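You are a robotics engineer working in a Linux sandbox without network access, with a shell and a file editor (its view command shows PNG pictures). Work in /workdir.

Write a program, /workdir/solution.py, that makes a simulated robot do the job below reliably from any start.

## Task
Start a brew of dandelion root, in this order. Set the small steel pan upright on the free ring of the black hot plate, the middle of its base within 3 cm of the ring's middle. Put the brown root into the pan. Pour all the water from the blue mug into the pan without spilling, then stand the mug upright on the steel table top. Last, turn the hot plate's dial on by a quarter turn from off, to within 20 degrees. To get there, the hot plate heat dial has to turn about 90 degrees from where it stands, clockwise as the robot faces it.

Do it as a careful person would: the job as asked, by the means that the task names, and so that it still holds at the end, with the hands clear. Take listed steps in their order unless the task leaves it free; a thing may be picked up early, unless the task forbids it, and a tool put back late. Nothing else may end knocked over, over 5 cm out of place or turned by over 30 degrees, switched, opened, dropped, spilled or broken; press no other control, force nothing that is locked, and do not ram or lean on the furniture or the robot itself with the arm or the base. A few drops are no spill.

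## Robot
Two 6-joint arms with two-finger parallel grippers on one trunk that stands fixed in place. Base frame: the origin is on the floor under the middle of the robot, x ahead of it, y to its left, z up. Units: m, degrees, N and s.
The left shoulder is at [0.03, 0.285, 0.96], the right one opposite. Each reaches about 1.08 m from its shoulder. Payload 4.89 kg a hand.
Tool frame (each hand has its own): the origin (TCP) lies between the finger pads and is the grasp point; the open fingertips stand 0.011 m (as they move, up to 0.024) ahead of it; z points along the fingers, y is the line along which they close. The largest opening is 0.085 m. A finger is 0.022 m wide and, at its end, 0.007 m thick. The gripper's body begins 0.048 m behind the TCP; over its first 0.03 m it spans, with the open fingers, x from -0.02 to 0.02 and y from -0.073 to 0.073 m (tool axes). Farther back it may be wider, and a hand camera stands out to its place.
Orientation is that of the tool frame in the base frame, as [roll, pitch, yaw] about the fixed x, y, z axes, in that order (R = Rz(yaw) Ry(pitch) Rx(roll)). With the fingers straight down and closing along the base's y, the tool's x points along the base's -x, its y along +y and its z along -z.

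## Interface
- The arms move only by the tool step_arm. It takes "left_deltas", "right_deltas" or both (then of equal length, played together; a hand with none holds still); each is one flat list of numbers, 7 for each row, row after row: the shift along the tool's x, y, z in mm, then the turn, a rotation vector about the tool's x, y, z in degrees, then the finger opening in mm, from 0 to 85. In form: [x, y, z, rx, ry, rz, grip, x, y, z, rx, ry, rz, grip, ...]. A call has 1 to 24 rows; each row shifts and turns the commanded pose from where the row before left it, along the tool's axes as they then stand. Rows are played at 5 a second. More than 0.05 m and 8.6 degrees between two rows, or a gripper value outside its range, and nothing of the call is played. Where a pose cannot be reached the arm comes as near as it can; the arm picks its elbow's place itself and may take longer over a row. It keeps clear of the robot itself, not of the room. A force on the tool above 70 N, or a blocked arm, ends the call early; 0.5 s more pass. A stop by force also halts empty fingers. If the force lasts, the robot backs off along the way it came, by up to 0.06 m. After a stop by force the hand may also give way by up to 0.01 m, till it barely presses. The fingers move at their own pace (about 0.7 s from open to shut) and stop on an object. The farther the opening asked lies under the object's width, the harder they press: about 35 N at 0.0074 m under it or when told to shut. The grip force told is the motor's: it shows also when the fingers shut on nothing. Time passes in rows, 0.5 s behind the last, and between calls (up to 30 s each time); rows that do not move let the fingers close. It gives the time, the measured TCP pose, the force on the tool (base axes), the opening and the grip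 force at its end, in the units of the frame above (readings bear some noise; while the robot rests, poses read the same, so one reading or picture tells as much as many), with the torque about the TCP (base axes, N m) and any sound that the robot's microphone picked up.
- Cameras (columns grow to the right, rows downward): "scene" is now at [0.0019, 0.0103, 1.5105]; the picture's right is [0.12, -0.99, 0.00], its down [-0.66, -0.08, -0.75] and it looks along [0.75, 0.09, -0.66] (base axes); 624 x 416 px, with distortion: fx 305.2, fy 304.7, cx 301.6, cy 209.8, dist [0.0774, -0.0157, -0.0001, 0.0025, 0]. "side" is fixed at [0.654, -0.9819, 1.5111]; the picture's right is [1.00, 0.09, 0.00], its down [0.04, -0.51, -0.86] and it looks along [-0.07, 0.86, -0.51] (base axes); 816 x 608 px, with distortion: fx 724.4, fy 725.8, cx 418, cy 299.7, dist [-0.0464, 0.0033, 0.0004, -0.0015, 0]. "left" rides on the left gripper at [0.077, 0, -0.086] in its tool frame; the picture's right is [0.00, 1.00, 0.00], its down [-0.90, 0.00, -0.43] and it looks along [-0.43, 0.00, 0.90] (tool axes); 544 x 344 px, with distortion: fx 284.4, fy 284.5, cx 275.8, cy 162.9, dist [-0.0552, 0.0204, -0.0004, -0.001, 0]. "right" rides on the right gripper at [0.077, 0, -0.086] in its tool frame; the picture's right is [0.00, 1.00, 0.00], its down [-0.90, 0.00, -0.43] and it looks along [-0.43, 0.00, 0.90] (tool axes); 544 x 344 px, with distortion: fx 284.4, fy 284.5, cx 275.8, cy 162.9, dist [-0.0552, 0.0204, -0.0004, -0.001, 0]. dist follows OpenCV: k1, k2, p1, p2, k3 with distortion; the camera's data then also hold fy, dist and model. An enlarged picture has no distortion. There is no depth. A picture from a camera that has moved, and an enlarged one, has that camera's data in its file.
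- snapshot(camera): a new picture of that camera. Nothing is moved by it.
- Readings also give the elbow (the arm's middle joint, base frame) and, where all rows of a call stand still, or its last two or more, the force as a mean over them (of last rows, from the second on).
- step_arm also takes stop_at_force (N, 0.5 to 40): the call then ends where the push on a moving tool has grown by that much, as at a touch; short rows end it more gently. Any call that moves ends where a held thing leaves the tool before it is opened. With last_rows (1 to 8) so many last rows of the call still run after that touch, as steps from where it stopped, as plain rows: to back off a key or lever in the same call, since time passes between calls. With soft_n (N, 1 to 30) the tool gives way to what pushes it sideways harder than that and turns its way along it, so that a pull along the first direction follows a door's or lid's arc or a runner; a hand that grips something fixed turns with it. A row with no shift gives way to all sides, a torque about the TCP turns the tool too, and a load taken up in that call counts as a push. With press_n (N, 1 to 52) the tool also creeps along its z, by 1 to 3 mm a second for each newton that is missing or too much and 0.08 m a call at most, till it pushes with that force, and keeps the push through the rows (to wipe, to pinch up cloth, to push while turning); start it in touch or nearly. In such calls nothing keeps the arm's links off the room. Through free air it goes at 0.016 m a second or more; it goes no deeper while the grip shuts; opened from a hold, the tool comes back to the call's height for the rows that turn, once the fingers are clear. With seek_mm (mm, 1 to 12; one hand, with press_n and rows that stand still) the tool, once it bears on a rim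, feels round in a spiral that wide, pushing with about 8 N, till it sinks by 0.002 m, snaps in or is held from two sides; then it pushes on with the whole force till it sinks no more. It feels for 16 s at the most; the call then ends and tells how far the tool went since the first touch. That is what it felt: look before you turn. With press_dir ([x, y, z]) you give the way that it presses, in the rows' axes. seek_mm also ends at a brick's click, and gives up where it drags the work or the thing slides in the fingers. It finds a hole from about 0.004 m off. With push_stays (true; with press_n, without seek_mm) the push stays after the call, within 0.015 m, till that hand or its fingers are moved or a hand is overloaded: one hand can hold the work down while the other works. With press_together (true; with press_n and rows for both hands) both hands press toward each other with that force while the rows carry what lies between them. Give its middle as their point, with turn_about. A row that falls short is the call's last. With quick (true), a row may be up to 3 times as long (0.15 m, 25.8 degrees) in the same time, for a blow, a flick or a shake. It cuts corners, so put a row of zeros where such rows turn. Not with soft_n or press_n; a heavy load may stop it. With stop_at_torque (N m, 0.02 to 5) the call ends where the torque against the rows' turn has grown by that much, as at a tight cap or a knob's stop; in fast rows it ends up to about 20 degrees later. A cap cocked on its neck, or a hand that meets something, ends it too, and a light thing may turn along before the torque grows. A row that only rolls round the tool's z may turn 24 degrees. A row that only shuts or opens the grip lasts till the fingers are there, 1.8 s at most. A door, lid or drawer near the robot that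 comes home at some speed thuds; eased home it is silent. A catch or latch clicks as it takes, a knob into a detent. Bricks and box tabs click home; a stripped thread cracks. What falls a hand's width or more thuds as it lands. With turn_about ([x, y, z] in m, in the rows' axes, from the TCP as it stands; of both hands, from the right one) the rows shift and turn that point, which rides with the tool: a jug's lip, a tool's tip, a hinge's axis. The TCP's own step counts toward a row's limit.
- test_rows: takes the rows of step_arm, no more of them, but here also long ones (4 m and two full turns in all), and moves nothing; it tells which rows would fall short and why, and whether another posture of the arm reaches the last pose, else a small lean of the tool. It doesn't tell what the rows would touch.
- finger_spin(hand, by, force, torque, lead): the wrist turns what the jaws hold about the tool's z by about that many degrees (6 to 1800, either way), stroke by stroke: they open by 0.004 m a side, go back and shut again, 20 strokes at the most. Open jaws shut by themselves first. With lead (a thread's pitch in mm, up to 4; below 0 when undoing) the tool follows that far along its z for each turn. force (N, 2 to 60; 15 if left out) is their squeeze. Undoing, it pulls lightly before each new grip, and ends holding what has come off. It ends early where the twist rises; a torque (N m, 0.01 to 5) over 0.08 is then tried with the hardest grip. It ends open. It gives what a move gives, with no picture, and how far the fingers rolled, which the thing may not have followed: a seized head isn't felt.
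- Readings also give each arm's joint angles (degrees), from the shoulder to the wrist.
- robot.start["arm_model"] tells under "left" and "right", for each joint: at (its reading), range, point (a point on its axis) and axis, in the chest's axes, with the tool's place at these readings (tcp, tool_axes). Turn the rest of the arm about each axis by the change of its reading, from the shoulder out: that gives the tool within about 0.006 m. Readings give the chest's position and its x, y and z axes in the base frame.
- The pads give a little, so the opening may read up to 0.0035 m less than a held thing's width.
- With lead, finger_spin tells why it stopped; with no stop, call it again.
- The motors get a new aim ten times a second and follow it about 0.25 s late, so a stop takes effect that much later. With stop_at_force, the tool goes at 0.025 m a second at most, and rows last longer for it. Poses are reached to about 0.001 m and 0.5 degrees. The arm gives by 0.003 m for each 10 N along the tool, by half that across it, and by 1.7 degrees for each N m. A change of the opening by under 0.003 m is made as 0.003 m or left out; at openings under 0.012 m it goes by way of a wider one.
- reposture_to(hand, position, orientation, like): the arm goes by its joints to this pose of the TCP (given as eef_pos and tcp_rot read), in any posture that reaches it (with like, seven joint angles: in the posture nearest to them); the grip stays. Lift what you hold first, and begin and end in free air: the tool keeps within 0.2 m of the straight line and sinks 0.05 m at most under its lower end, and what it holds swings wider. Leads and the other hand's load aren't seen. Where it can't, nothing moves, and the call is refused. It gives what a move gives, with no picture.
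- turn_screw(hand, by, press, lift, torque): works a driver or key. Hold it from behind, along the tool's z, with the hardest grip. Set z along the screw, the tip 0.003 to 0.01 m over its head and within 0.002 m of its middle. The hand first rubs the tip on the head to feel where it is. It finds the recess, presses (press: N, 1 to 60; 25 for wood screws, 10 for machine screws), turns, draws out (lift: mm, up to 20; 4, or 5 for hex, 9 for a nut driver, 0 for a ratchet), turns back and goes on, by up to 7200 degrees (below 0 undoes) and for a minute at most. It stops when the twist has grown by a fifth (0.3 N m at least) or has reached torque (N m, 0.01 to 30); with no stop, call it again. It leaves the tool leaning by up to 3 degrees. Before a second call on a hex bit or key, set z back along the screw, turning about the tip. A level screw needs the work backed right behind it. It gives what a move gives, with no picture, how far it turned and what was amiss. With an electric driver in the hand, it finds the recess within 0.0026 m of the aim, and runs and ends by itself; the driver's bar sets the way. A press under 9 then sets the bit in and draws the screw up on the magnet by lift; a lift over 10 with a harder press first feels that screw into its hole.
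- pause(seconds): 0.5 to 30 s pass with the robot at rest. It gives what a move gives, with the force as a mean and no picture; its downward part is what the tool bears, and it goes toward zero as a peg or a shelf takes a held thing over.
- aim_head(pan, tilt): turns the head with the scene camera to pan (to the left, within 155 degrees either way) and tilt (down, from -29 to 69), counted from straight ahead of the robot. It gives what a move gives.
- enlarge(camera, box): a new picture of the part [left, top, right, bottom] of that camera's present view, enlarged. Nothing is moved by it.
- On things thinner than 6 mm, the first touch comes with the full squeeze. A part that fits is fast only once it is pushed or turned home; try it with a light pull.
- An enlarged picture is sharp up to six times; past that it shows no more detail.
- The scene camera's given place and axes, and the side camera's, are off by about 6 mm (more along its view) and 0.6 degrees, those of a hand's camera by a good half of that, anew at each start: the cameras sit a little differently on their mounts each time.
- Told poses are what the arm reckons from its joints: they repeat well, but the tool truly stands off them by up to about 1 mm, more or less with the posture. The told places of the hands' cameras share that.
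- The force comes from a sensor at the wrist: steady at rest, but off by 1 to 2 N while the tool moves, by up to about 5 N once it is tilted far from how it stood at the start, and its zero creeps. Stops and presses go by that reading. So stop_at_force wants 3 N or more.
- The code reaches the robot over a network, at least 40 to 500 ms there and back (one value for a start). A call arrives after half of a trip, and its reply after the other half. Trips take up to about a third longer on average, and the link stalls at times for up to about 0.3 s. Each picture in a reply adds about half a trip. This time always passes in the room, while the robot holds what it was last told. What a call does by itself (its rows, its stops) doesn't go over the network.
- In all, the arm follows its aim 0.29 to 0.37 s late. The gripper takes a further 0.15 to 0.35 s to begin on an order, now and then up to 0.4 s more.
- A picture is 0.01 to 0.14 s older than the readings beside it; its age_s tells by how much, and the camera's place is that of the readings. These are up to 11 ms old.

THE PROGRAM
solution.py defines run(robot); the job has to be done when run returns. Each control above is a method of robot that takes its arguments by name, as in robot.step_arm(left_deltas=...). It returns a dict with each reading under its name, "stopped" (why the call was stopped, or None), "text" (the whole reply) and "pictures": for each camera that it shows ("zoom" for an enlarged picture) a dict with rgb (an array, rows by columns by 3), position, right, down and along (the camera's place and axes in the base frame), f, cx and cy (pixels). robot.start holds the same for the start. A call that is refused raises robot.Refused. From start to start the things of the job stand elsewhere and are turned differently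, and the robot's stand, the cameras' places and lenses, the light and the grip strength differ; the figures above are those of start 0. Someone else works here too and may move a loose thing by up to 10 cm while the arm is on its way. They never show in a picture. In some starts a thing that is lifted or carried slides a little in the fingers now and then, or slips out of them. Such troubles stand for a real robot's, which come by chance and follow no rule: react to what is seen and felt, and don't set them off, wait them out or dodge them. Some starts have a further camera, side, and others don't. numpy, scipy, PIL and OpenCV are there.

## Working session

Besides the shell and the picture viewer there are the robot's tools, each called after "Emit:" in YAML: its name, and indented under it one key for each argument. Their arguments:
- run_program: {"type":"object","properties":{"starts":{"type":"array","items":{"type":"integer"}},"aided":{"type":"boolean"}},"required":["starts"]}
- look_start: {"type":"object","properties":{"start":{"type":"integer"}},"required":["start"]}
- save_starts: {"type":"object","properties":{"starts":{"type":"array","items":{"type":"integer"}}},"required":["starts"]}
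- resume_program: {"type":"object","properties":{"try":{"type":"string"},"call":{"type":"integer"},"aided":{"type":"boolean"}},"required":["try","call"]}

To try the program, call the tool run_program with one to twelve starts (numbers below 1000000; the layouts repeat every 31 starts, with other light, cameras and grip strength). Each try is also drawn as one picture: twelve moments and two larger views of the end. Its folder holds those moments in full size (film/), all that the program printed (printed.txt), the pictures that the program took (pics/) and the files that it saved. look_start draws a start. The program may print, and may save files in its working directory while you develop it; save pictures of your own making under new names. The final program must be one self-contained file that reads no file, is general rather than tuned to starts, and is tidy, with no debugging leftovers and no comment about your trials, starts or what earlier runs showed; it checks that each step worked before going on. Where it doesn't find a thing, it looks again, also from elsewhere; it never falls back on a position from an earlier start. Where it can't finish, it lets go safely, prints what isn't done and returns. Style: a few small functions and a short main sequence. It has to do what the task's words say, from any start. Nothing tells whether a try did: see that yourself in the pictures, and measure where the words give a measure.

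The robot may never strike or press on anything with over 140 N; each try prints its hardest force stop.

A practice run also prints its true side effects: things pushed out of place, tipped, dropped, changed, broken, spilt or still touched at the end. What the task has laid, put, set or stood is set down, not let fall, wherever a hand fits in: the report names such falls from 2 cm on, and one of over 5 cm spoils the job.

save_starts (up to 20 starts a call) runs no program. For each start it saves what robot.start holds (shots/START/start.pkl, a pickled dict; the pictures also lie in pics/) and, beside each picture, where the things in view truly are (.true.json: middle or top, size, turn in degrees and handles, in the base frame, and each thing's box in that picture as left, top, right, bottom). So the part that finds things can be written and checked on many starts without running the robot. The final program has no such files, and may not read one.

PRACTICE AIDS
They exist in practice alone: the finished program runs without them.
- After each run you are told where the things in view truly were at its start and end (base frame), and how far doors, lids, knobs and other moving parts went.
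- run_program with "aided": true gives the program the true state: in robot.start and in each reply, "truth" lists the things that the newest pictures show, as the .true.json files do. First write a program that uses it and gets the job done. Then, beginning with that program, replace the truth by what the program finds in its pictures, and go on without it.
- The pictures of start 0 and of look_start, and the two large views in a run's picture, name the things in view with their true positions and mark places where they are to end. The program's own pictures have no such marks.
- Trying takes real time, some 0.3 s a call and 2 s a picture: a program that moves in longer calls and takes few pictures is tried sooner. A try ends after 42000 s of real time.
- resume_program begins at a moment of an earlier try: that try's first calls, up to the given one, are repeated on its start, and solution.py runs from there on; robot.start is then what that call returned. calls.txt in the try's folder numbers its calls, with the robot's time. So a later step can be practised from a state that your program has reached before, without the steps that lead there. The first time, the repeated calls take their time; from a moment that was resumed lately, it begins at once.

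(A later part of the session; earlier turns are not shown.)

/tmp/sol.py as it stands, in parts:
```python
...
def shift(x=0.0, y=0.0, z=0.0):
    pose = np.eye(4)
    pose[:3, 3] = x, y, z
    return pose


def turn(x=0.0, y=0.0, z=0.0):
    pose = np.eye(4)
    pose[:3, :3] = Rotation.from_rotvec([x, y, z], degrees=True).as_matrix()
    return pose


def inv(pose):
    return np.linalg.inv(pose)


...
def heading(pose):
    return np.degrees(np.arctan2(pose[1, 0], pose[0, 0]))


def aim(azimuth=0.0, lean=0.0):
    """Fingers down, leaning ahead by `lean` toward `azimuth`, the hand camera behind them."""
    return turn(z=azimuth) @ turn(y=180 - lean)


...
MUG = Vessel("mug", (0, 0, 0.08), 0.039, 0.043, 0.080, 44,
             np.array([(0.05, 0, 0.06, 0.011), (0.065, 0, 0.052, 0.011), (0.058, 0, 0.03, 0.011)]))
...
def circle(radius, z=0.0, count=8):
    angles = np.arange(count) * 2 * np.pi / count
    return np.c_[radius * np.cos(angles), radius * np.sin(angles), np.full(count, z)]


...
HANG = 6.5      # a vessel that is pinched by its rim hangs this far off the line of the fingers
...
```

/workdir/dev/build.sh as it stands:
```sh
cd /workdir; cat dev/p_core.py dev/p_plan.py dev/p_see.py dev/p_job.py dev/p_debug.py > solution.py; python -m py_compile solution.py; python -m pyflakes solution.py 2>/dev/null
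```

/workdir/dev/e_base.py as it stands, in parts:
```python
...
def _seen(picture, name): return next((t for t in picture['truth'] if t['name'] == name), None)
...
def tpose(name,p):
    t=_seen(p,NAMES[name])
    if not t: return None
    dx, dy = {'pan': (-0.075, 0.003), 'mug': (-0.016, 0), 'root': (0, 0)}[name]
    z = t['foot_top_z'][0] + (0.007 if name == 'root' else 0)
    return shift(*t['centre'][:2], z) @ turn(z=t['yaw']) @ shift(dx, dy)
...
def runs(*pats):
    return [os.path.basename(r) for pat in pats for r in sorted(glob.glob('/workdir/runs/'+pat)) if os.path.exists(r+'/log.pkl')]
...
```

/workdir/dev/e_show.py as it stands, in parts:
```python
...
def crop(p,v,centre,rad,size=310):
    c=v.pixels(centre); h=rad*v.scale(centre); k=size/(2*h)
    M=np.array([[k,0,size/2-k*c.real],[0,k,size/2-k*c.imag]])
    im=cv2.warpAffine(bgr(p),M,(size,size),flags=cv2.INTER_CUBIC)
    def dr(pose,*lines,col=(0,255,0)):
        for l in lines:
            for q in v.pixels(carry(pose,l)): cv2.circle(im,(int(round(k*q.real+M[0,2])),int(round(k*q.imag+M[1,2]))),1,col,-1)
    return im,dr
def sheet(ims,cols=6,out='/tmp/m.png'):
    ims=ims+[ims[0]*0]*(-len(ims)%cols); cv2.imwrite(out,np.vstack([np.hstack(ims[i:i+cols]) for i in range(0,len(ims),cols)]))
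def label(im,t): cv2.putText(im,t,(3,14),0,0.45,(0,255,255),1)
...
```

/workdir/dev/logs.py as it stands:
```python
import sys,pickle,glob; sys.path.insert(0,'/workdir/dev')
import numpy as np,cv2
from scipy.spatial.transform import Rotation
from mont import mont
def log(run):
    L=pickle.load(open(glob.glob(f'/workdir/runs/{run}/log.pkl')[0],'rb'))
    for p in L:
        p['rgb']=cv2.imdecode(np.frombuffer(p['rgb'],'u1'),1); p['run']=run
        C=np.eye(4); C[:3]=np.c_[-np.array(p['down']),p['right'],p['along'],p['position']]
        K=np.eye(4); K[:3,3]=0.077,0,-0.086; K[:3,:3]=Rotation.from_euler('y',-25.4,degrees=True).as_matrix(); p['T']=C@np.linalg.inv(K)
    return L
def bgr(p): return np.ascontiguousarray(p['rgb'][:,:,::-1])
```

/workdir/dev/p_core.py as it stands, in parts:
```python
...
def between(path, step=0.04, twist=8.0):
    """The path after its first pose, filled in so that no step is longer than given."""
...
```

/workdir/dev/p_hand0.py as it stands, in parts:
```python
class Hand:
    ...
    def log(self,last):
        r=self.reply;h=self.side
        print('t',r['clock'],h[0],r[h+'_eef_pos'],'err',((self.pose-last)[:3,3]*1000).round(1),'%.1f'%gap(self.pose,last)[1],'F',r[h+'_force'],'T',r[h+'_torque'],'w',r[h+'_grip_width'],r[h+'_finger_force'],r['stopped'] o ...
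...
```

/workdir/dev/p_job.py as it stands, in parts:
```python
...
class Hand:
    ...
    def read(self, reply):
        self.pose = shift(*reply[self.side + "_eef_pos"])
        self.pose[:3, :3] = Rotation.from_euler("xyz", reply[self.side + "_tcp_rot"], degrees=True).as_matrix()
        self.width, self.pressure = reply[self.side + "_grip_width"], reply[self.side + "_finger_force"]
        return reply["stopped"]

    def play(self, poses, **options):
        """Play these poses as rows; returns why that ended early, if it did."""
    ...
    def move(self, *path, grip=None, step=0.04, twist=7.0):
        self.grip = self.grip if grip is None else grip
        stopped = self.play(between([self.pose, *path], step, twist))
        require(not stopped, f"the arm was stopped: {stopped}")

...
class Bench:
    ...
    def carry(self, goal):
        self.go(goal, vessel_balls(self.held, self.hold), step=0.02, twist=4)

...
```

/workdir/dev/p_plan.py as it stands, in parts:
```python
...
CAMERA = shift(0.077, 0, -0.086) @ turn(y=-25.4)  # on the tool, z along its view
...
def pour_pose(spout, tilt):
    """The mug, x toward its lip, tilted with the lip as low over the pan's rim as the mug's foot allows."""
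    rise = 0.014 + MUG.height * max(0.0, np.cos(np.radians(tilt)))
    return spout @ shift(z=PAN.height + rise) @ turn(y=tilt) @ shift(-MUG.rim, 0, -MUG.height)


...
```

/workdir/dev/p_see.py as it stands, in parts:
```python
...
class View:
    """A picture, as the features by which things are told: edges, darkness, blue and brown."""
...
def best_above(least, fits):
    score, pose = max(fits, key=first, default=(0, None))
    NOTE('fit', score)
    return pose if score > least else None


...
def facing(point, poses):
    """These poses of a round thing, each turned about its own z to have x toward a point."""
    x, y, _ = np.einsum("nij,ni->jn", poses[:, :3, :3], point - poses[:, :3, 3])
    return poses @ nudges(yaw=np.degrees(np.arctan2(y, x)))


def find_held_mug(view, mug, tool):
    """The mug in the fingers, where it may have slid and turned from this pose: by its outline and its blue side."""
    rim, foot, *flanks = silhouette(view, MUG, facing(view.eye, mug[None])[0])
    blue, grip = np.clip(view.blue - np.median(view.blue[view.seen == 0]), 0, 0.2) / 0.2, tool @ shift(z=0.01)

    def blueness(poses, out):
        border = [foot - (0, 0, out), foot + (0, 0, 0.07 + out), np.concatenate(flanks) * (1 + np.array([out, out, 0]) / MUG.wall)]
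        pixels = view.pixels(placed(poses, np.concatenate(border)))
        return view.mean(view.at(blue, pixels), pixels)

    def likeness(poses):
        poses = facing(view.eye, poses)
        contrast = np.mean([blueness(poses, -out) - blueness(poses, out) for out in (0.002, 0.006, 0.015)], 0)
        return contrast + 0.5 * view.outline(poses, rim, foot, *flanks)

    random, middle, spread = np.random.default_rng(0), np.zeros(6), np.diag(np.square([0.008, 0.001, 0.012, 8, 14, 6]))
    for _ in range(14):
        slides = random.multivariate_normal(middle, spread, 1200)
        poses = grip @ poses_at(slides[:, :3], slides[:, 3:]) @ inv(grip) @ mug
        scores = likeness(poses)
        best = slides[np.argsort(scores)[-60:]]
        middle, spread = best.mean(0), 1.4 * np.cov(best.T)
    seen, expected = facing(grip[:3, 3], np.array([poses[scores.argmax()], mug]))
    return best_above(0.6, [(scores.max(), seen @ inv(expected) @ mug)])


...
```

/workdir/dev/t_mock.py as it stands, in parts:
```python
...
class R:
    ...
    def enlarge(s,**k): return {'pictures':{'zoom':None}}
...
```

View /tmp/m.png

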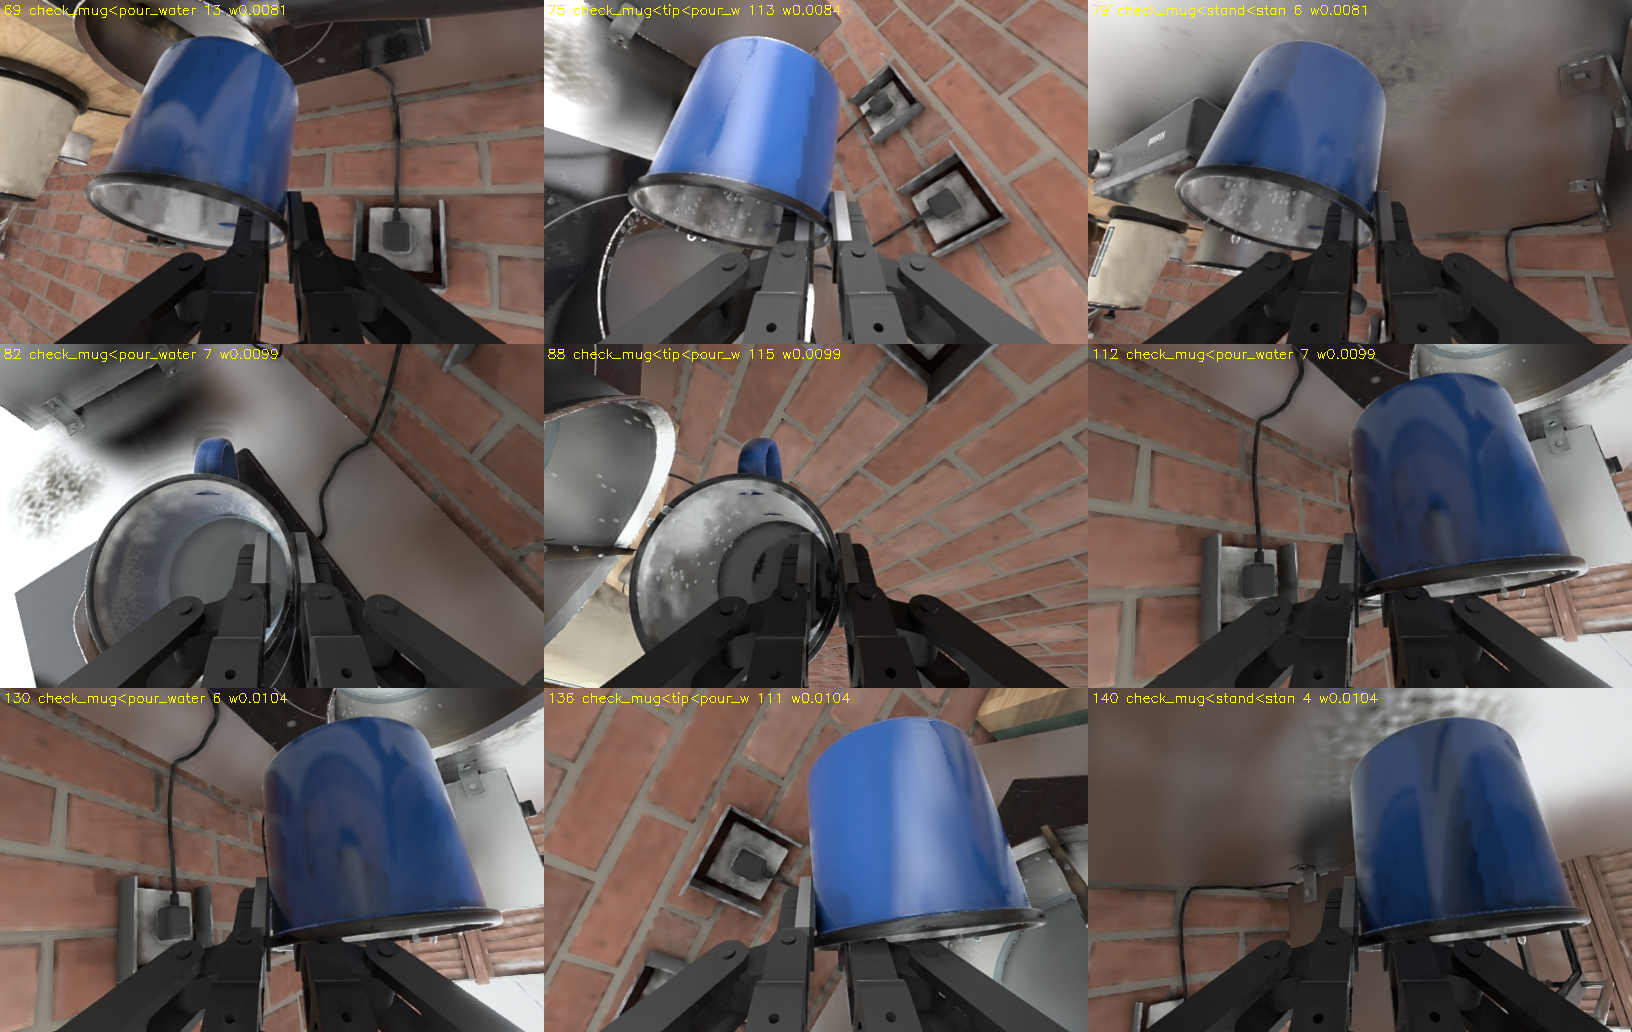

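```bash
cd /workdir; ls runs/026_start34/film; cd dev; python - <<'E'
from e_show import *
L=log('026_start34')
print([(p['call'],p['where'][5:22]) for p in L if p['call']>55])
ims=[cv2.resize(bgr(p),(816,516),interpolation=cv2.INTER_CUBIC) for p in L if p['call'] in (60,62,75,86,85,84)]
sheet(ims[:4],2)
E
```

```text
00_0s.png
01_20s.png
02_31s.png
03_49s.png
04_61s.png
05_85s.png
06_97s.png
07_118s.png
08_136s.png
09_168s.png
10_189s.png
11_213s.png
[(56, 'views<locate<_loc'), (58, 'views<locate<_loc'), (60, 'views<locate<_loc'), (62, 'confirm<pinch<pou'), (69, 'check_mug<pour_wa'), (75, 'check_mug<tip<pou'), (79, 'check_mug<stand<s'), (85, 'views<locate<_loc'), (87, 'views<read_dial<t'), (101, 'views<read_dial<t')]
```

View /workdir/runs/026_start34/film.png

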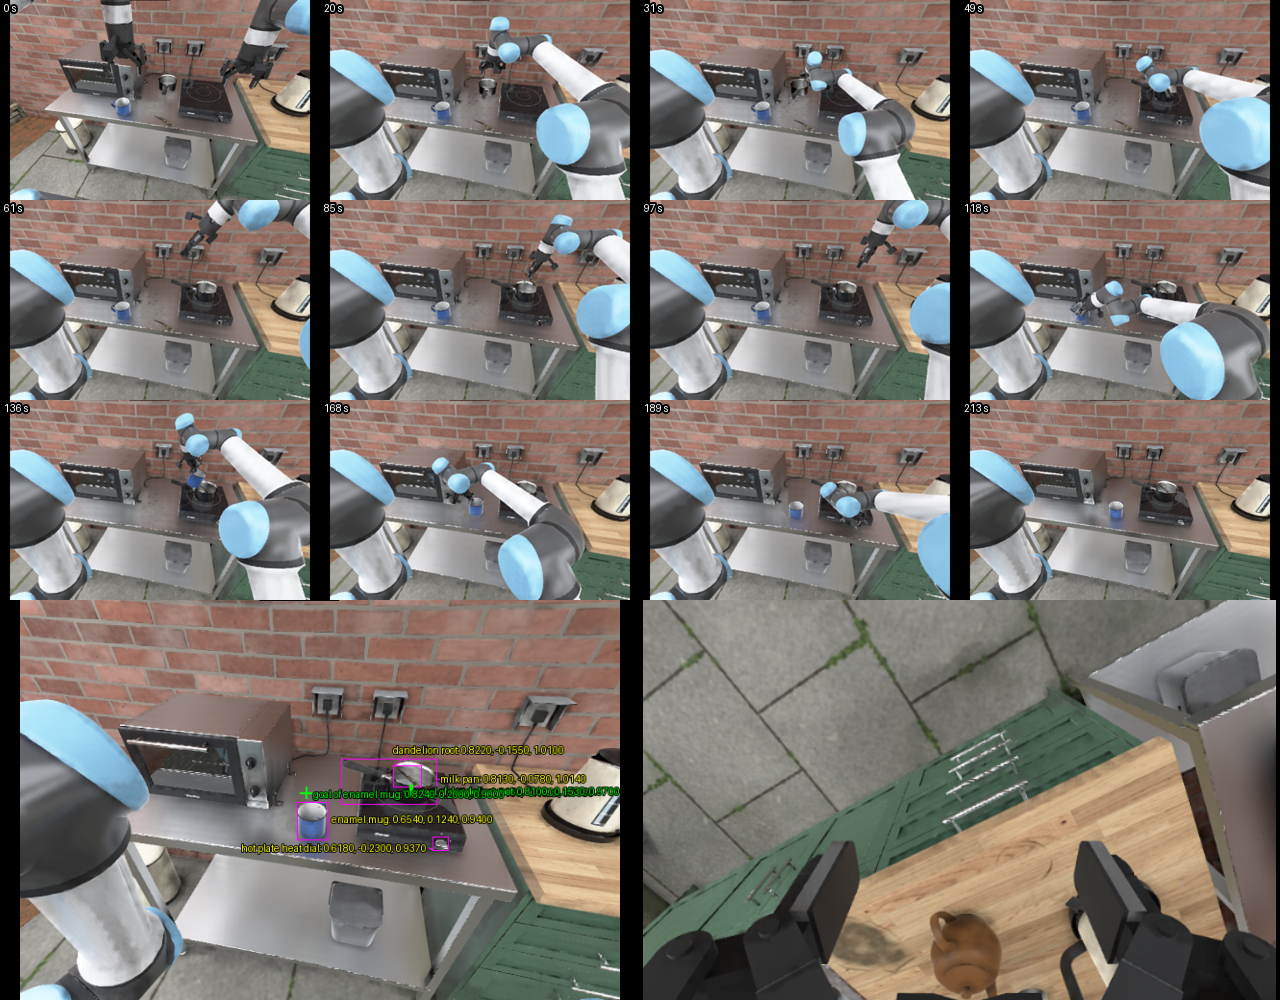

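View /tmp/m.png

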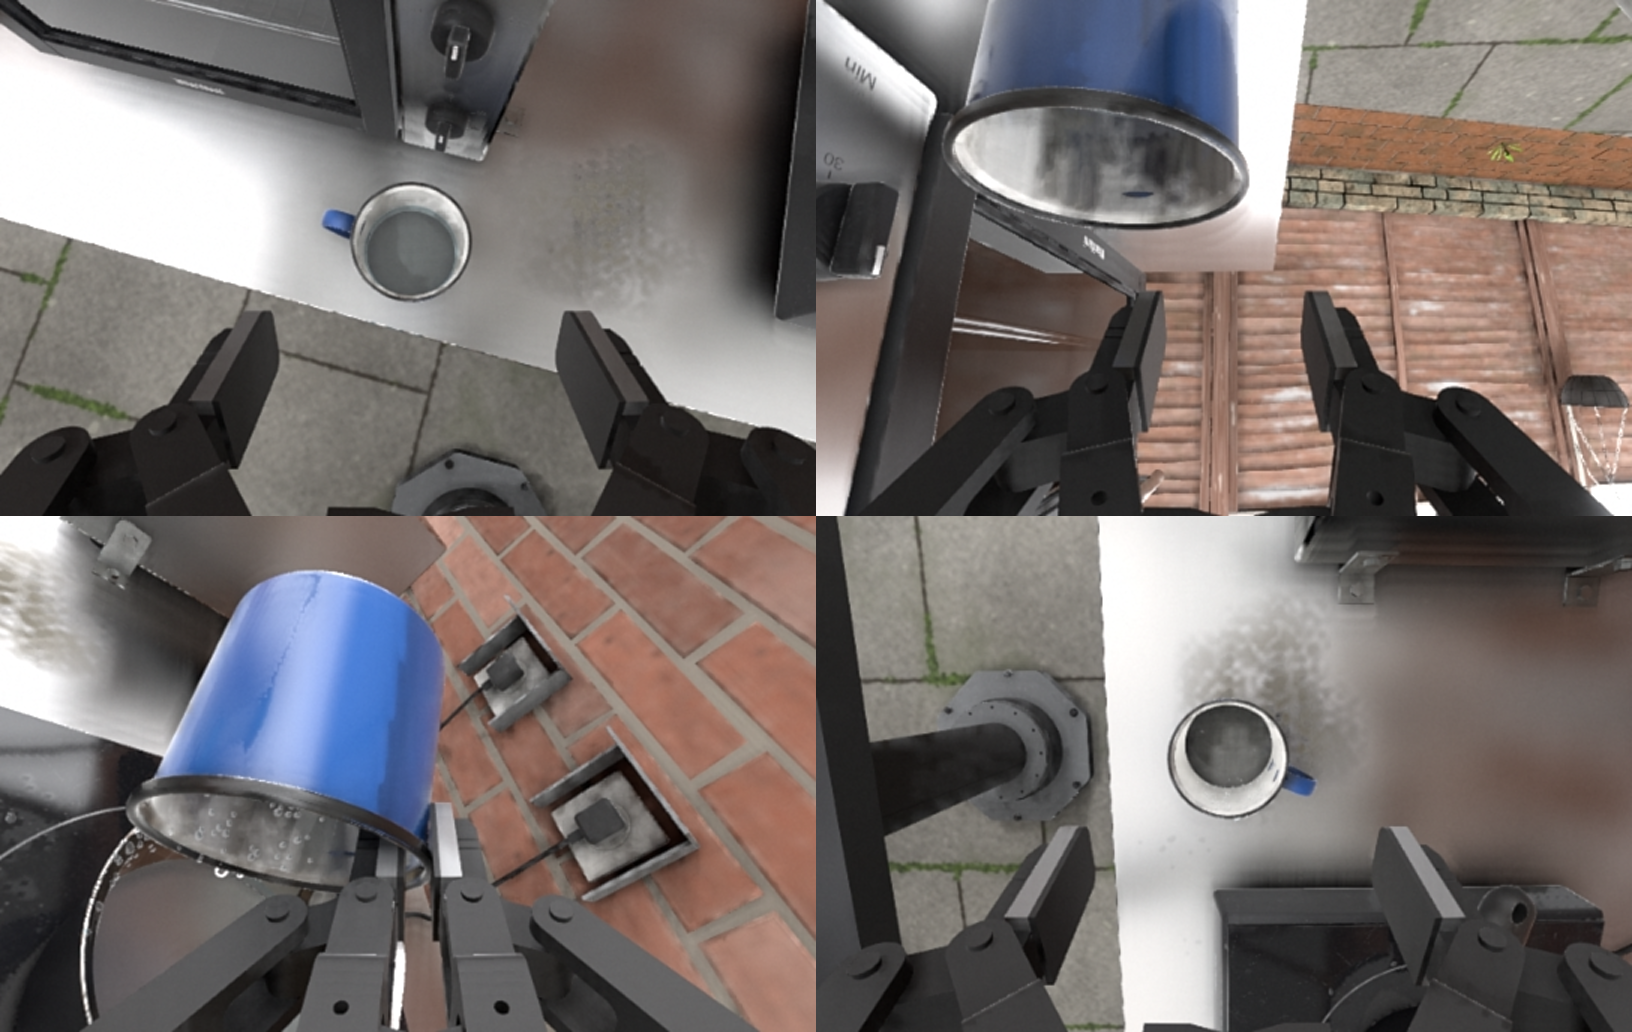

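```bash
cd /workdir/dev; cat > e_lip.py <<'E'
from e_show import *
from e_base import _seen
for r in runs(*sys.argv[1:]):
  L=log(r)
  for p in L:
    if 'check_mug<tip' in p['where']:
        t=_seen(p,'enamel mug'); pan=tpose('pan',p); rt=None
        for q in L:
            if q['call']<p['call'] and _seen(q,'dandelion root'): rt=_seen(q,'dandelion root')
        v=View(p,p['width']); best=None
        for wall in (1,-1):
          for lean in (43,-48):
            spot=shift(0.00008*lean,wall*MUG.wall,0.068)@turn(x=-wall*HANG)@aim(0,lean)@shift(z=-0.005); E=p['T']@inv(spot)
            if np.linalg.norm(carry(E,(0,0,.04))-t['centre'])<(best[0] if best else 9): best=np.linalg.norm(carry(E,(0,0,.04))-t['centre']),E
        P=find_held_mug(v,best[1],p['T'])
        if P is None: print(r,'none'); continue
        rim=carry(P,circle(0.043,0.08,360)); lip=rim[rim[:,2].argmin()]; d=P[:3,2]*(1,1,0); d/=np.linalg.norm(d); F=shift(*pan[:3,3])@turn(z=np.degrees(np.arctan2(d[1],d[0])))
        R=inv(F)@shift(*rt['centre'])@turn(z=rt['yaw'])
        print(r,'lip',(carry(inv(F),lip)*1000).round(),'tilt',round(np.degrees(np.arccos(P[2,2]))),t['tilt'],'root',(R[:3,3]*1000).round(),round(heading(R)),rt['tilt'],'off root',[round(1000*carry(inv(R)@F,carry(inv(F),lip)+(k,0,0))[1]) for k in (0,.028)], 'tcp',(carry(inv(F),p['T'][:3,3])*1000).round())
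E
python e_lip.py '026*'
```

```text
026_start32 lip [-20. -31.  89.] tilt 115 115 root [-10.   6.  46.] -1 31 off root [-189, -165] tcp [  8. -44. 159.]
026_start32 lip [-20. -30.  86.] tilt 115 111 root [-10.   6.  46.] -3 31 off root [-149, -126] tcp [  8. -47. 160.]
026_start33 lip [-18. -33.  86.] tilt 116 112 root [ 1.  9. 45.] -21 29 off root [101, 73] tcp [ 11. -19. 158.]
026_start34 lip [-18. -32.  86.] tilt 114 113 root [ 1. 11. 45.] -24 30 off root [183, 157] tcp [ 18. -15. 154.]
026_start35 lip [-5. 23. 87.] tilt 111 109 root [ -6. -18.  46.] -4 31 off root [-95, -71] tcp [  9.  -2. 153.]
026_start36 lip [ -8. -25.  86.] tilt 114 113 root [-8.  8. 39.] -154 78 off root [618, 591] tcp [ 17. -39. 155.]
026_start37 lip [-20. -27.  86.] tilt 114 111 root [ 8. 12. 40.] 172 90 off root [93, 70] tcp [  2. -51. 156.]
026_start38 lip [10.  7. 86.] tilt 114 112 root [-11. -11.  46.] 99 31 off root [-769, -763] tcp [ 30. -17. 155.]
026_start39 lip [-9. 29. 85.] tilt 119 114 root [-1. -8. 44.] 145 29 off root [-307, -317] tcp [ 26.  23. 155.]
026_start41 lip [-22. -27.  86.] tilt 116 112 root [ 2. 15. 46.] -31 30 off root [232, 207] tcp [  3. -12. 157.]
026_start42 lip [-28. -27.  86.] tilt 114 114 root [ 6. 14. 42.] -42 55 off root [409, 416] tcp [ -9. -52. 154.]
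026_start43 lip [-11. -36.  86.] tilt 115 111 root [-2. 11. 45.] -155 30 off root [466, 491] tcp [ 15. -24. 155.]
026_start49 lip [-15. -33.  89.] tilt 110 109 root [ 9.  1. 41.] 135 78 off root [-497, -498] tcp [  4. -52. 158.]
```

```bash
cd /workdir; cat dev/x_pour.py | head -50; sed -n 62,80p runs/026_start34/calls.txt | tr '\n' ';'; cd dev; python - <<'E'
from e_show import *
from e_base import _seen
ims=[]
for r in runs('026*'):
    L=log(r); p=[p for p in L if 'pour_water' in p['where'] and 'locate' in p['where'] and 'set_pan' not in p['where']][-1]
    t=tpose('mug',p); v=View(p); im,dr=crop(p,v,carry(t,(0,0,0.06)),0.055,260); label(im,r); 
    for z in (0.02,0.04,0.06): dr(t,circle(0.037,z,24),col=(0,255,int(z*4000)))
    ims.append(im)
sheet(ims,6)
E
```

```text
def zoom(robot,cam,c,P,rad):
    P=np.array(P)-c['position']; z=P@c['along']; u=np.array([P@c['right']/z*c['f']+c['cx'],P@c['down']/z*c['f']+c['cy']]); h=rad*c['f']/z
    H,W=c['rgb'].shape[:2]
    return robot.enlarge(camera=cam,box=[int(b) for b in (max(0,u[0]-h*1.3),max(0,u[1]-h),min(W,u[0]+h*1.3),min(H,u[1]+h))])
def run(robot):
    bench=Bench(robot); truth=[]
    cams={}
    for cam in ('right','scene','side'):
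        try:
            r=robot.snapshot(camera=cam); truth+=r['truth']; cams[cam]=r['pictures'][cam]
        except robot.Refused: pass
    bench.plate=_plate(truth); bench.hand=hand=bench.hands['right']
    for th in (PAN,ROOT,MUG): bench.places[th.name]=find(th,{'truth':truth},None,None)
    pan=bench.places['pan']; root=bench.places['root']
    plan=plan_pour(hand.side,bench.places['mug'],pan,bench.blocks(but=MUG))
    bench.pinch(MUG,plan); bench.carry(plan.path[0],plan.hold)
    d=plan.path[-1]@inv(plan.hold); az=np.degrees(np.arctan2(d[1,2],d[0,2])); print('pour az',az,'root',heading(root))
    EXPERIMENT
62 111.5 s snapshot;63 112.6 s step_arm;64 115.4 s step_arm;65 117.7 s step_arm;66 119.5 s step_arm;67 125.2 s step_arm;68 129.5 s step_arm;69 129.7 s snapshot;70 135.6 s step_arm;71 141.2 s step_arm;72 146.8 s step_arm;73 150.0 s step_arm;74 153.1 s pause;75 153.2 s snapshot;76 159.2 s step_arm;77 164.8 s step_arm;78 166.3 s step_arm;79 166.5 s snapshot;80 168.2 s step_arm;
```

View /tmp/m.png

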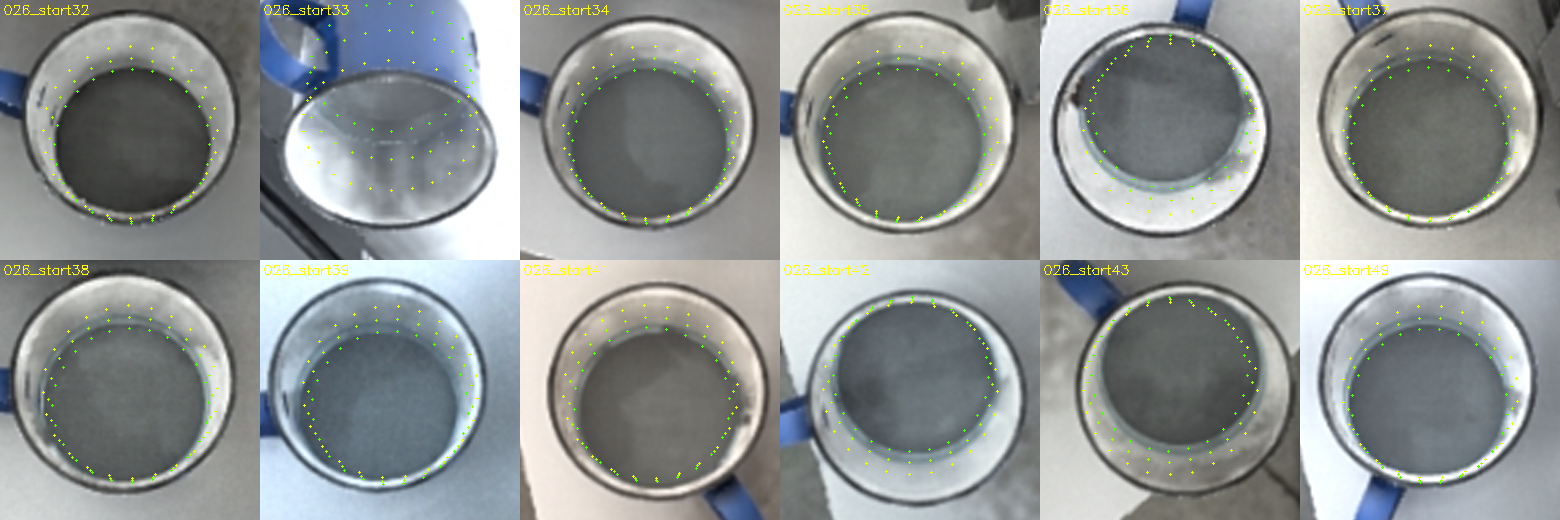

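```bash
cd /workdir; python - <<'E'
s=open('dev/p_see.py').read()
s=s.replace('''    seen, expected = facing(grip[:3, 3], np.array([poses[scores.argmax()], mug]))
    return best_above(0.6, [(scores.max(), seen @ inv(expected) @ mug)])
''','''    seen = poses[scores.argmax()]
    return best_above(0.6, [(scores.max(), seen @ turn(z=-heading(inv(mug) @ seen)))])
''')
open('dev/p_see.py','w').write(s)
E
cd dev; python - <<'E'
from e_show import *
from e_base import _seen
L=log('026_start34'); 
np.set_printoptions(precision=4,suppress=True)
for p in L:
  if p['call'] in(69,75):
    v=View(p,p['width']); t=_seen(p,'enamel mug')
    E=min([p['T']@inv(shift(0.00008*43,wall*MUG.wall,0.068)@turn(x=-wall*HANG)@aim(0,43)@shift(z=-0.005)) for wall in(1,-1)],key=lambda E:np.linalg.norm(carry(E,(0,0,.04))-t['centre']))
    P=find_held_mug(v,E,p['T']); print(p['call'],P,t, carry(P,(0,0,0.04)),tpose('pan',p)[:3,3]); H=inv(P)@p['T']; print(repr(H))
    if p['call']==75:
        rim=carry(P,circle(0.043,0.08,360)); lip=rim[rim[:,2].argmin()]; print('lip',lip,np.degrees(np.arctan2(P[1,2],P[0,2])), 'lip az in mug',rim[:,2].argmin())
E
```

```text
69 [[ 0.8284  0.5348 -0.1668  0.8115]
 [-0.5281  0.8449  0.0858 -0.0997]
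 [ 0.1868  0.017   0.9822  1.0664]
 [ 0.      0.      0.      1.    ]] {'name': 'enamel mug', 'centre': [0.816, -0.102, 1.11], 'size': [0.118, 0.086, 0.08], 'yaw': -19.0, 'tilt': 13, 'foot_top_z': [1.056, 1.164], 'handles': [[0.866, -0.119, 1.134]]} [ 0.8048 -0.0963  1.1056] [ 0.8113 -0.153   0.965 ]
array([[-0.7938, -0.0111,  0.6081, -0.0104],
       [-0.0871,  0.9916, -0.0955,  0.0375],
       [-0.602 , -0.1287, -0.7881,  0.0854],
       [ 0.    ,  0.    ,  0.    ,  1.    ]])
75 [[ 0.7726  0.6241 -0.1173  0.7889]
 [ 0.172  -0.3836 -0.9073 -0.0753]
 [-0.6113  0.6808 -0.4036  1.1226]
 [ 0.      0.      0.      1.    ]] {'name': 'enamel mug', 'centre': [0.795, -0.113, 1.096], 'size': [0.118, 0.086, 0.08], 'yaw': 3.0, 'tilt': 113, 'foot_top_z': [1.02, 1.173], 'handles': [[0.844, -0.121, 1.066]]} [ 0.7842 -0.1116  1.1064] [ 0.8113 -0.153   0.965 ]
array([[-0.7982, -0.0112,  0.6022, -0.0097],
       [-0.0739,  0.9941, -0.0795,  0.0368],
       [-0.5978, -0.108 , -0.7943,  0.0859],
       [ 0.    ,  0.    ,  0.    ,  1.    ]])
lip [ 0.7818 -0.1306  1.051 ] -97.3684631643734 lip az in mug 312
```

```bash
cd /workdir; cat > dev/x_spill.py <<'E'

def NOTE(*a): pass
def zoom(robot,cam,c,P,rad):
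    P=np.array(P)-c['position']; z=P@c['along']; u=np.array([P@c['right']/z*c['f']+c['cx'],P@c['down']/z*c['f']+c['cy']]); h=rad*c['f']/z
    H,W=c['rgb'].shape[:2]
    return robot.enlarge(camera=cam,box=[int(b) for b in (max(0,u[0]-h*1.3),max(0,u[1]-h),min(W,u[0]+h*1.3),min(H,u[1]+h))])
def run(robot):
    hand=Hand(robot,'right'); hand.grip=0; L=Hand(robot,'left')
    hold=np.array([[-0.7938,-0.0111,0.6081,-0.0104],[-0.0871,0.9916,-0.0955,0.0375],[-0.602,-0.1287,-0.7881,0.0854],[0,0,0,1]])
    hold[:3,:3]=Rotation.from_matrix(hold[:3,:3]).as_matrix()
    at=turn(z=-312)@hold; spout=shift(0.7818,-0.1306,0.965)@turn(z=-97.4)
    L.move(shift(0.40,0.15,1.2)@aim(-35,35), shift(0.48,0.0,1.1)@aim(-25,50))
    c=robot.snapshot(camera='left')['pictures']['left']
    ims=[]; t0=0
    for t in TILTS:
        hand.move(*[pour_pose(spout,k)@at for k in range(t0,t+1,5)],step=0.008,twist=1.7); t0=t
        ims.append(cv2.resize(zoom(robot,'left',c,(0.79,-0.13,1.06),0.11)['pictures']['zoom']['rgb'][:,:,::-1],(520,400)))
    cv2.imwrite('seq.png',np.vstack([np.hstack(ims[:3]),np.hstack(ims[3:6])]))
TILTS=(45,55,65,75,90,115)
E
cat dev/p_core.py dev/p_plan.py dev/p_see.py dev/p_job.py dev/x_spill.py > solution.py
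```

```text
(no output)
```

Emit:
resume_program:
  try: "026_start34"
  call: 68
  aided: true

```text
start 34: the program ran to its end; ended at 158 s after 15 calls; force stops 0; side effects: mug tipped; spilled 18 ml or g; mug is still touched; something was spilt; picture: runs/027_start34/film.png
truly, at the start (base frame, m): milk pan middle [0.844, 0.097, 0.949], turned 180.0 degrees; hot plate top [0.815, -0.15, 0.965], turned -90.0 degrees; dandelion root middle [0.569, 0.071, 0.908], turned -122.0 degrees; enamel mug middle [0.598, 0.336, 0.94], turned 87.0 degrees; cooking table top top [0.824, 0.2, 0.9], turned -90.0 degrees; hot plate heat dial middle [0.619, -0.23, 0.937], turned to 210.0 degrees (shut 210.0, open 0.0); mini oven temperature dial middle [0.683, 0.318, 1.092], turned to -0.0 degrees (shut 0.0, open 270.0); hot plate middle [0.795, -0.15, 0.932], turned -90.0 degrees; mini oven timer dial middle [0.683, 0.318, 0.994], turned to -0.0 degrees (shut 0.0, open 270.0)
truly, at the end (base frame, m): milk pan middle [0.813, -0.078, 1.014], turned 91.0 degrees; hot plate top [0.815, -0.15, 0.965], turned -90.0 degrees; dandelion root middle [0.822, -0.155, 1.01], turned -121.0 degrees; pan top [0.81, -0.153, 0.97], turned 91.0 degrees; enamel mug middle [0.795, -0.114, 1.096], turned 2.0 degrees; cooking table top top [0.824, 0.2, 0.9], turned -90.0 degrees; hot plate heat dial middle [0.619, -0.23, 0.937], turned to 210.0 degrees (shut 210.0, open 0.0); hot plate middle [0.795, -0.15, 0.932], turned -90.0 degrees; hot plate cord middle [1.081, -0.086, 0.952]; hot plate plug middle [1.138, -0.07, 1.12], turned -90.0 degrees; mini oven temperature dial middle [0.683, 0.318, 1.092], turned to -0.0 degrees (shut 0.0, open 270.0); mini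 oven timer dial middle [0.683, 0.318, 0.994], turned to -0.0 degrees (shut 0.0, open 270.0)
truly, parts that move: hot plate heat dial turns from 210 (shut) to 0 (open) degrees: 210 at the start, 210 to 210 on the way, 210 at the end; mini oven temperature dial turns from 0 (shut) to 270 (open) degrees: -0 at the start, -0 to -0 on the way, -0 at the end; mini oven timer dial turns from 0 (shut) to 270 (open) degrees: -0 at the start, -0 to -0 on the way, -0 at the end; mini oven door turns from 0 (shut) to 88 (open) degrees: -0 at the start, -0 to -0 on the way, -0 at the end
```

View /workdir/runs/027_start34/seq.png

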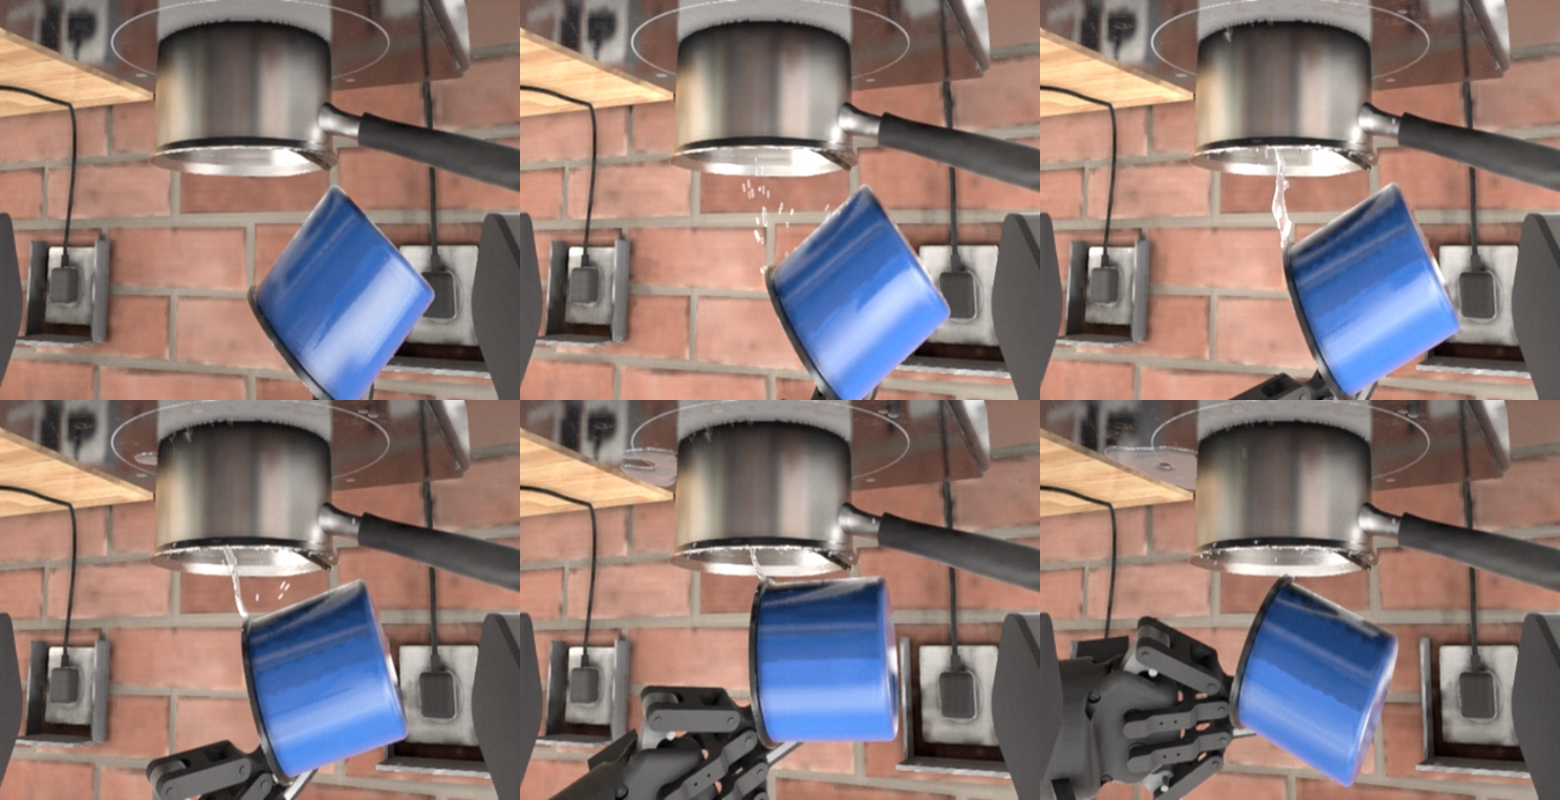

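```bash
cd /workdir; python - <<'E'
s=open('dev/x_spill.py').read()
s=s.replace("L.move(shift(0.40,0.15,1.2)@aim(-35,35), shift(0.48,0.0,1.1)@aim(-25,50))","L.move(shift(0.40,0.15,1.3)@aim(-35,35), shift(0.80,-0.15,1.0)@aim(-25,42)@shift(z=-0.38)@inv(CAMERA))")
s=s.replace("(0.79,-0.13,1.06),0.11","(0.80,-0.16,1.02),0.11").replace("TILTS=(45,55,65,75,90,115)","TILTS=(55,60,65,70,80,90)")
open('dev/x_spill.py','w').write(s)
E
cat dev/p_core.py dev/p_plan.py dev/p_see.py dev/p_job.py dev/x_spill.py > solution.py
```

```text
(no output)
```

Emit:
resume_program:
  try: "026_start34"
  call: 68
  aided: false

```text
start 34: the program crashed; ended at 134 s after 1 calls; force stops 0; side effects: mug is still touched; picture: runs/028_start34/film.png
truly, at the start (base frame, m): milk pan middle [0.844, 0.097, 0.949], turned 180.0 degrees; hot plate top [0.815, -0.15, 0.965], turned -90.0 degrees; dandelion root middle [0.569, 0.071, 0.908], turned -122.0 degrees; enamel mug middle [0.598, 0.336, 0.94], turned 87.0 degrees; cooking table top top [0.824, 0.2, 0.9], turned -90.0 degrees; hot plate heat dial middle [0.619, -0.23, 0.937], turned to 210.0 degrees (shut 210.0, open 0.0); mini oven temperature dial middle [0.683, 0.318, 1.092], turned to -0.0 degrees (shut 0.0, open 270.0); hot plate middle [0.795, -0.15, 0.932], turned -90.0 degrees; mini oven timer dial middle [0.683, 0.318, 0.994], turned to -0.0 degrees (shut 0.0, open 270.0)
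truly, at the end (base frame, m): milk pan middle [0.813, -0.078, 1.014], turned 91.0 degrees; dandelion root middle [0.822, -0.155, 1.01], turned -121.0 degrees; enamel mug middle [0.814, -0.101, 1.11], turned -20.0 degrees; cooking table top top [0.824, 0.2, 0.9], turned -90.0 degrees; hot plate heat dial middle [0.619, -0.23, 0.937], turned to 210.0 degrees (shut 210.0, open 0.0); hot plate middle [0.795, -0.15, 0.932], turned -90.0 degrees; hot plate plug middle [1.138, -0.07, 1.12], turned -90.0 degrees; hot plate cord middle [1.081, -0.086, 0.952]; mini oven temperature dial middle [0.683, 0.318, 1.092], turned to -0.0 degrees (shut 0.0, open 270.0); mini oven plug middle [1.138, 0.16, 1.12], turned -90.0 degrees; mini oven timer dial middle [0.683, 0.318, 0.994], turned to -0.0 degrees (shut 0.0, open 270.0); mini oven cord middle [1.098, 0.207, 0.949]
truly, parts that move: hot plate heat dial turns from 210 (shut) to 0 (open) degrees: 210 at the start, 210 to 210 on the way, 210 at the end; mini oven temperature dial turns from 0 (shut) to 270 (open) degrees: -0 at the start, -0 to -0 on the way, -0 at the end; mini oven timer dial turns from 0 (shut) to 270 (open) degrees: -0 at the start, -0 to -0 on the way, -0 at the end
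Traceback (most recent call last):
  File "solution.py", line 1071, in run
    L.move(shift(0.40,0.15,1.3)@aim(-35,35), shift(0.80,-0.15,1.0)@aim(-25,42)@shift(z=-0.38)@inv(CAMERA))
    ~~~~~~^^^^^^^^^^^^^^^^^^^^^^^^^^^^^^^^^^^^^^^^^^^^^^^^^^^^^^^^^^^^^^^^^^^^^^^^^^^^^^^^^^^^^^^^^^^^^^^^
  File "solution.py", line 736, in move
    require(not stopped, f"the arm was stopped: {stopped}")
    ~~~~~~~^^^^^^^^^^^^^^^^^^^^^^^^^^^^^^^^^^^^^^^^^^^^^^^^
  File "solution.py", line 706, in require
    raise Trouble(otherwise)
<run_path>.Trouble: the arm was stopped: it fell short
```

```bash
cd /workdir; python - <<'E'
s=open('dev/x_spill.py').read()
s=s.replace("L.move(shift(0.40,0.15,1.3)@aim(-35,35), shift(0.80,-0.15,1.0)@aim(-25,42)@shift(z=-0.38)@inv(CAMERA))","print(L.play(between([L.pose,shift(0.40,0.25,1.35)@aim(-35,25), shift(0.80,-0.15,1.0)@aim(-35,50)@shift(z=-0.55)@inv(CAMERA)],0.04,7)))")
open('dev/x_spill.py','w').write(s)
E
cat dev/p_core.py dev/p_plan.py dev/p_see.py dev/p_job.py dev/x_spill.py > solution.py
```

```text
(no output)
```

Emit:
resume_program:
  try: "026_start34"
  call: 68
  aided: true

```text
start 34: the program ran to its end; ended at 155 s after 15 calls; force stops 0; side effects: mug tipped; mug is still touched; root does not stay where it was left; picture: runs/029_start34/film.png
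truly, at the start (base frame, m): milk pan middle [0.844, 0.097, 0.949], turned 180.0 degrees; hot plate top [0.815, -0.15, 0.965], turned -90.0 degrees; dandelion root middle [0.569, 0.071, 0.908], turned -122.0 degrees; enamel mug middle [0.598, 0.336, 0.94], turned 87.0 degrees; cooking table top top [0.824, 0.2, 0.9], turned -90.0 degrees; hot plate heat dial middle [0.619, -0.23, 0.937], turned to 210.0 degrees (shut 210.0, open 0.0); mini oven temperature dial middle [0.683, 0.318, 1.092], turned to -0.0 degrees (shut 0.0, open 270.0); hot plate middle [0.795, -0.15, 0.932], turned -90.0 degrees; mini oven timer dial middle [0.683, 0.318, 0.994], turned to -0.0 degrees (shut 0.0, open 270.0)
truly, at the end (base frame, m): milk pan middle [0.813, -0.078, 1.014], turned 91.0 degrees; hot plate top [0.815, -0.15, 0.965], turned -90.0 degrees; dandelion root middle [0.822, -0.155, 1.01], turned -121.0 degrees; pan top [0.81, -0.153, 0.97], turned 91.0 degrees; enamel mug middle [0.794, -0.098, 1.085], turned -7.0 degrees; cooking table top top [0.824, 0.2, 0.9], turned -90.0 degrees; hot plate heat dial middle [0.619, -0.23, 0.937], turned to 210.0 degrees (shut 210.0, open 0.0); hot plate middle [0.795, -0.15, 0.932], turned -90.0 degrees; hot plate cord middle [1.081, -0.086, 0.952]; hot plate plug middle [1.138, -0.07, 1.12], turned -90.0 degrees; mini oven temperature dial middle [0.683, 0.318, 1.092], turned to -0.0 degrees (shut 0.0, open 270.0); mini oven plug middle [1.138, 0.16, 1.12], turned -90.0 degrees; mini oven timer dial middle [0.683, 0.318, 0.994], turned to -0.0 degrees (shut 0.0, open 270.0)
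truly, parts that move: hot plate heat dial turns from 210 (shut) to 0 (open) degrees: 210 at the start, 210 to 210 on the way, 210 at the end; mini oven temperature dial turns from 0 (shut) to 270 (open) degrees: -0 at the start, -0 to -0 on the way, -0 at the end; mini oven timer dial turns from 0 (shut) to 270 (open) degrees: -0 at the start, -0 to -0 on the way, -0 at the end
None
```

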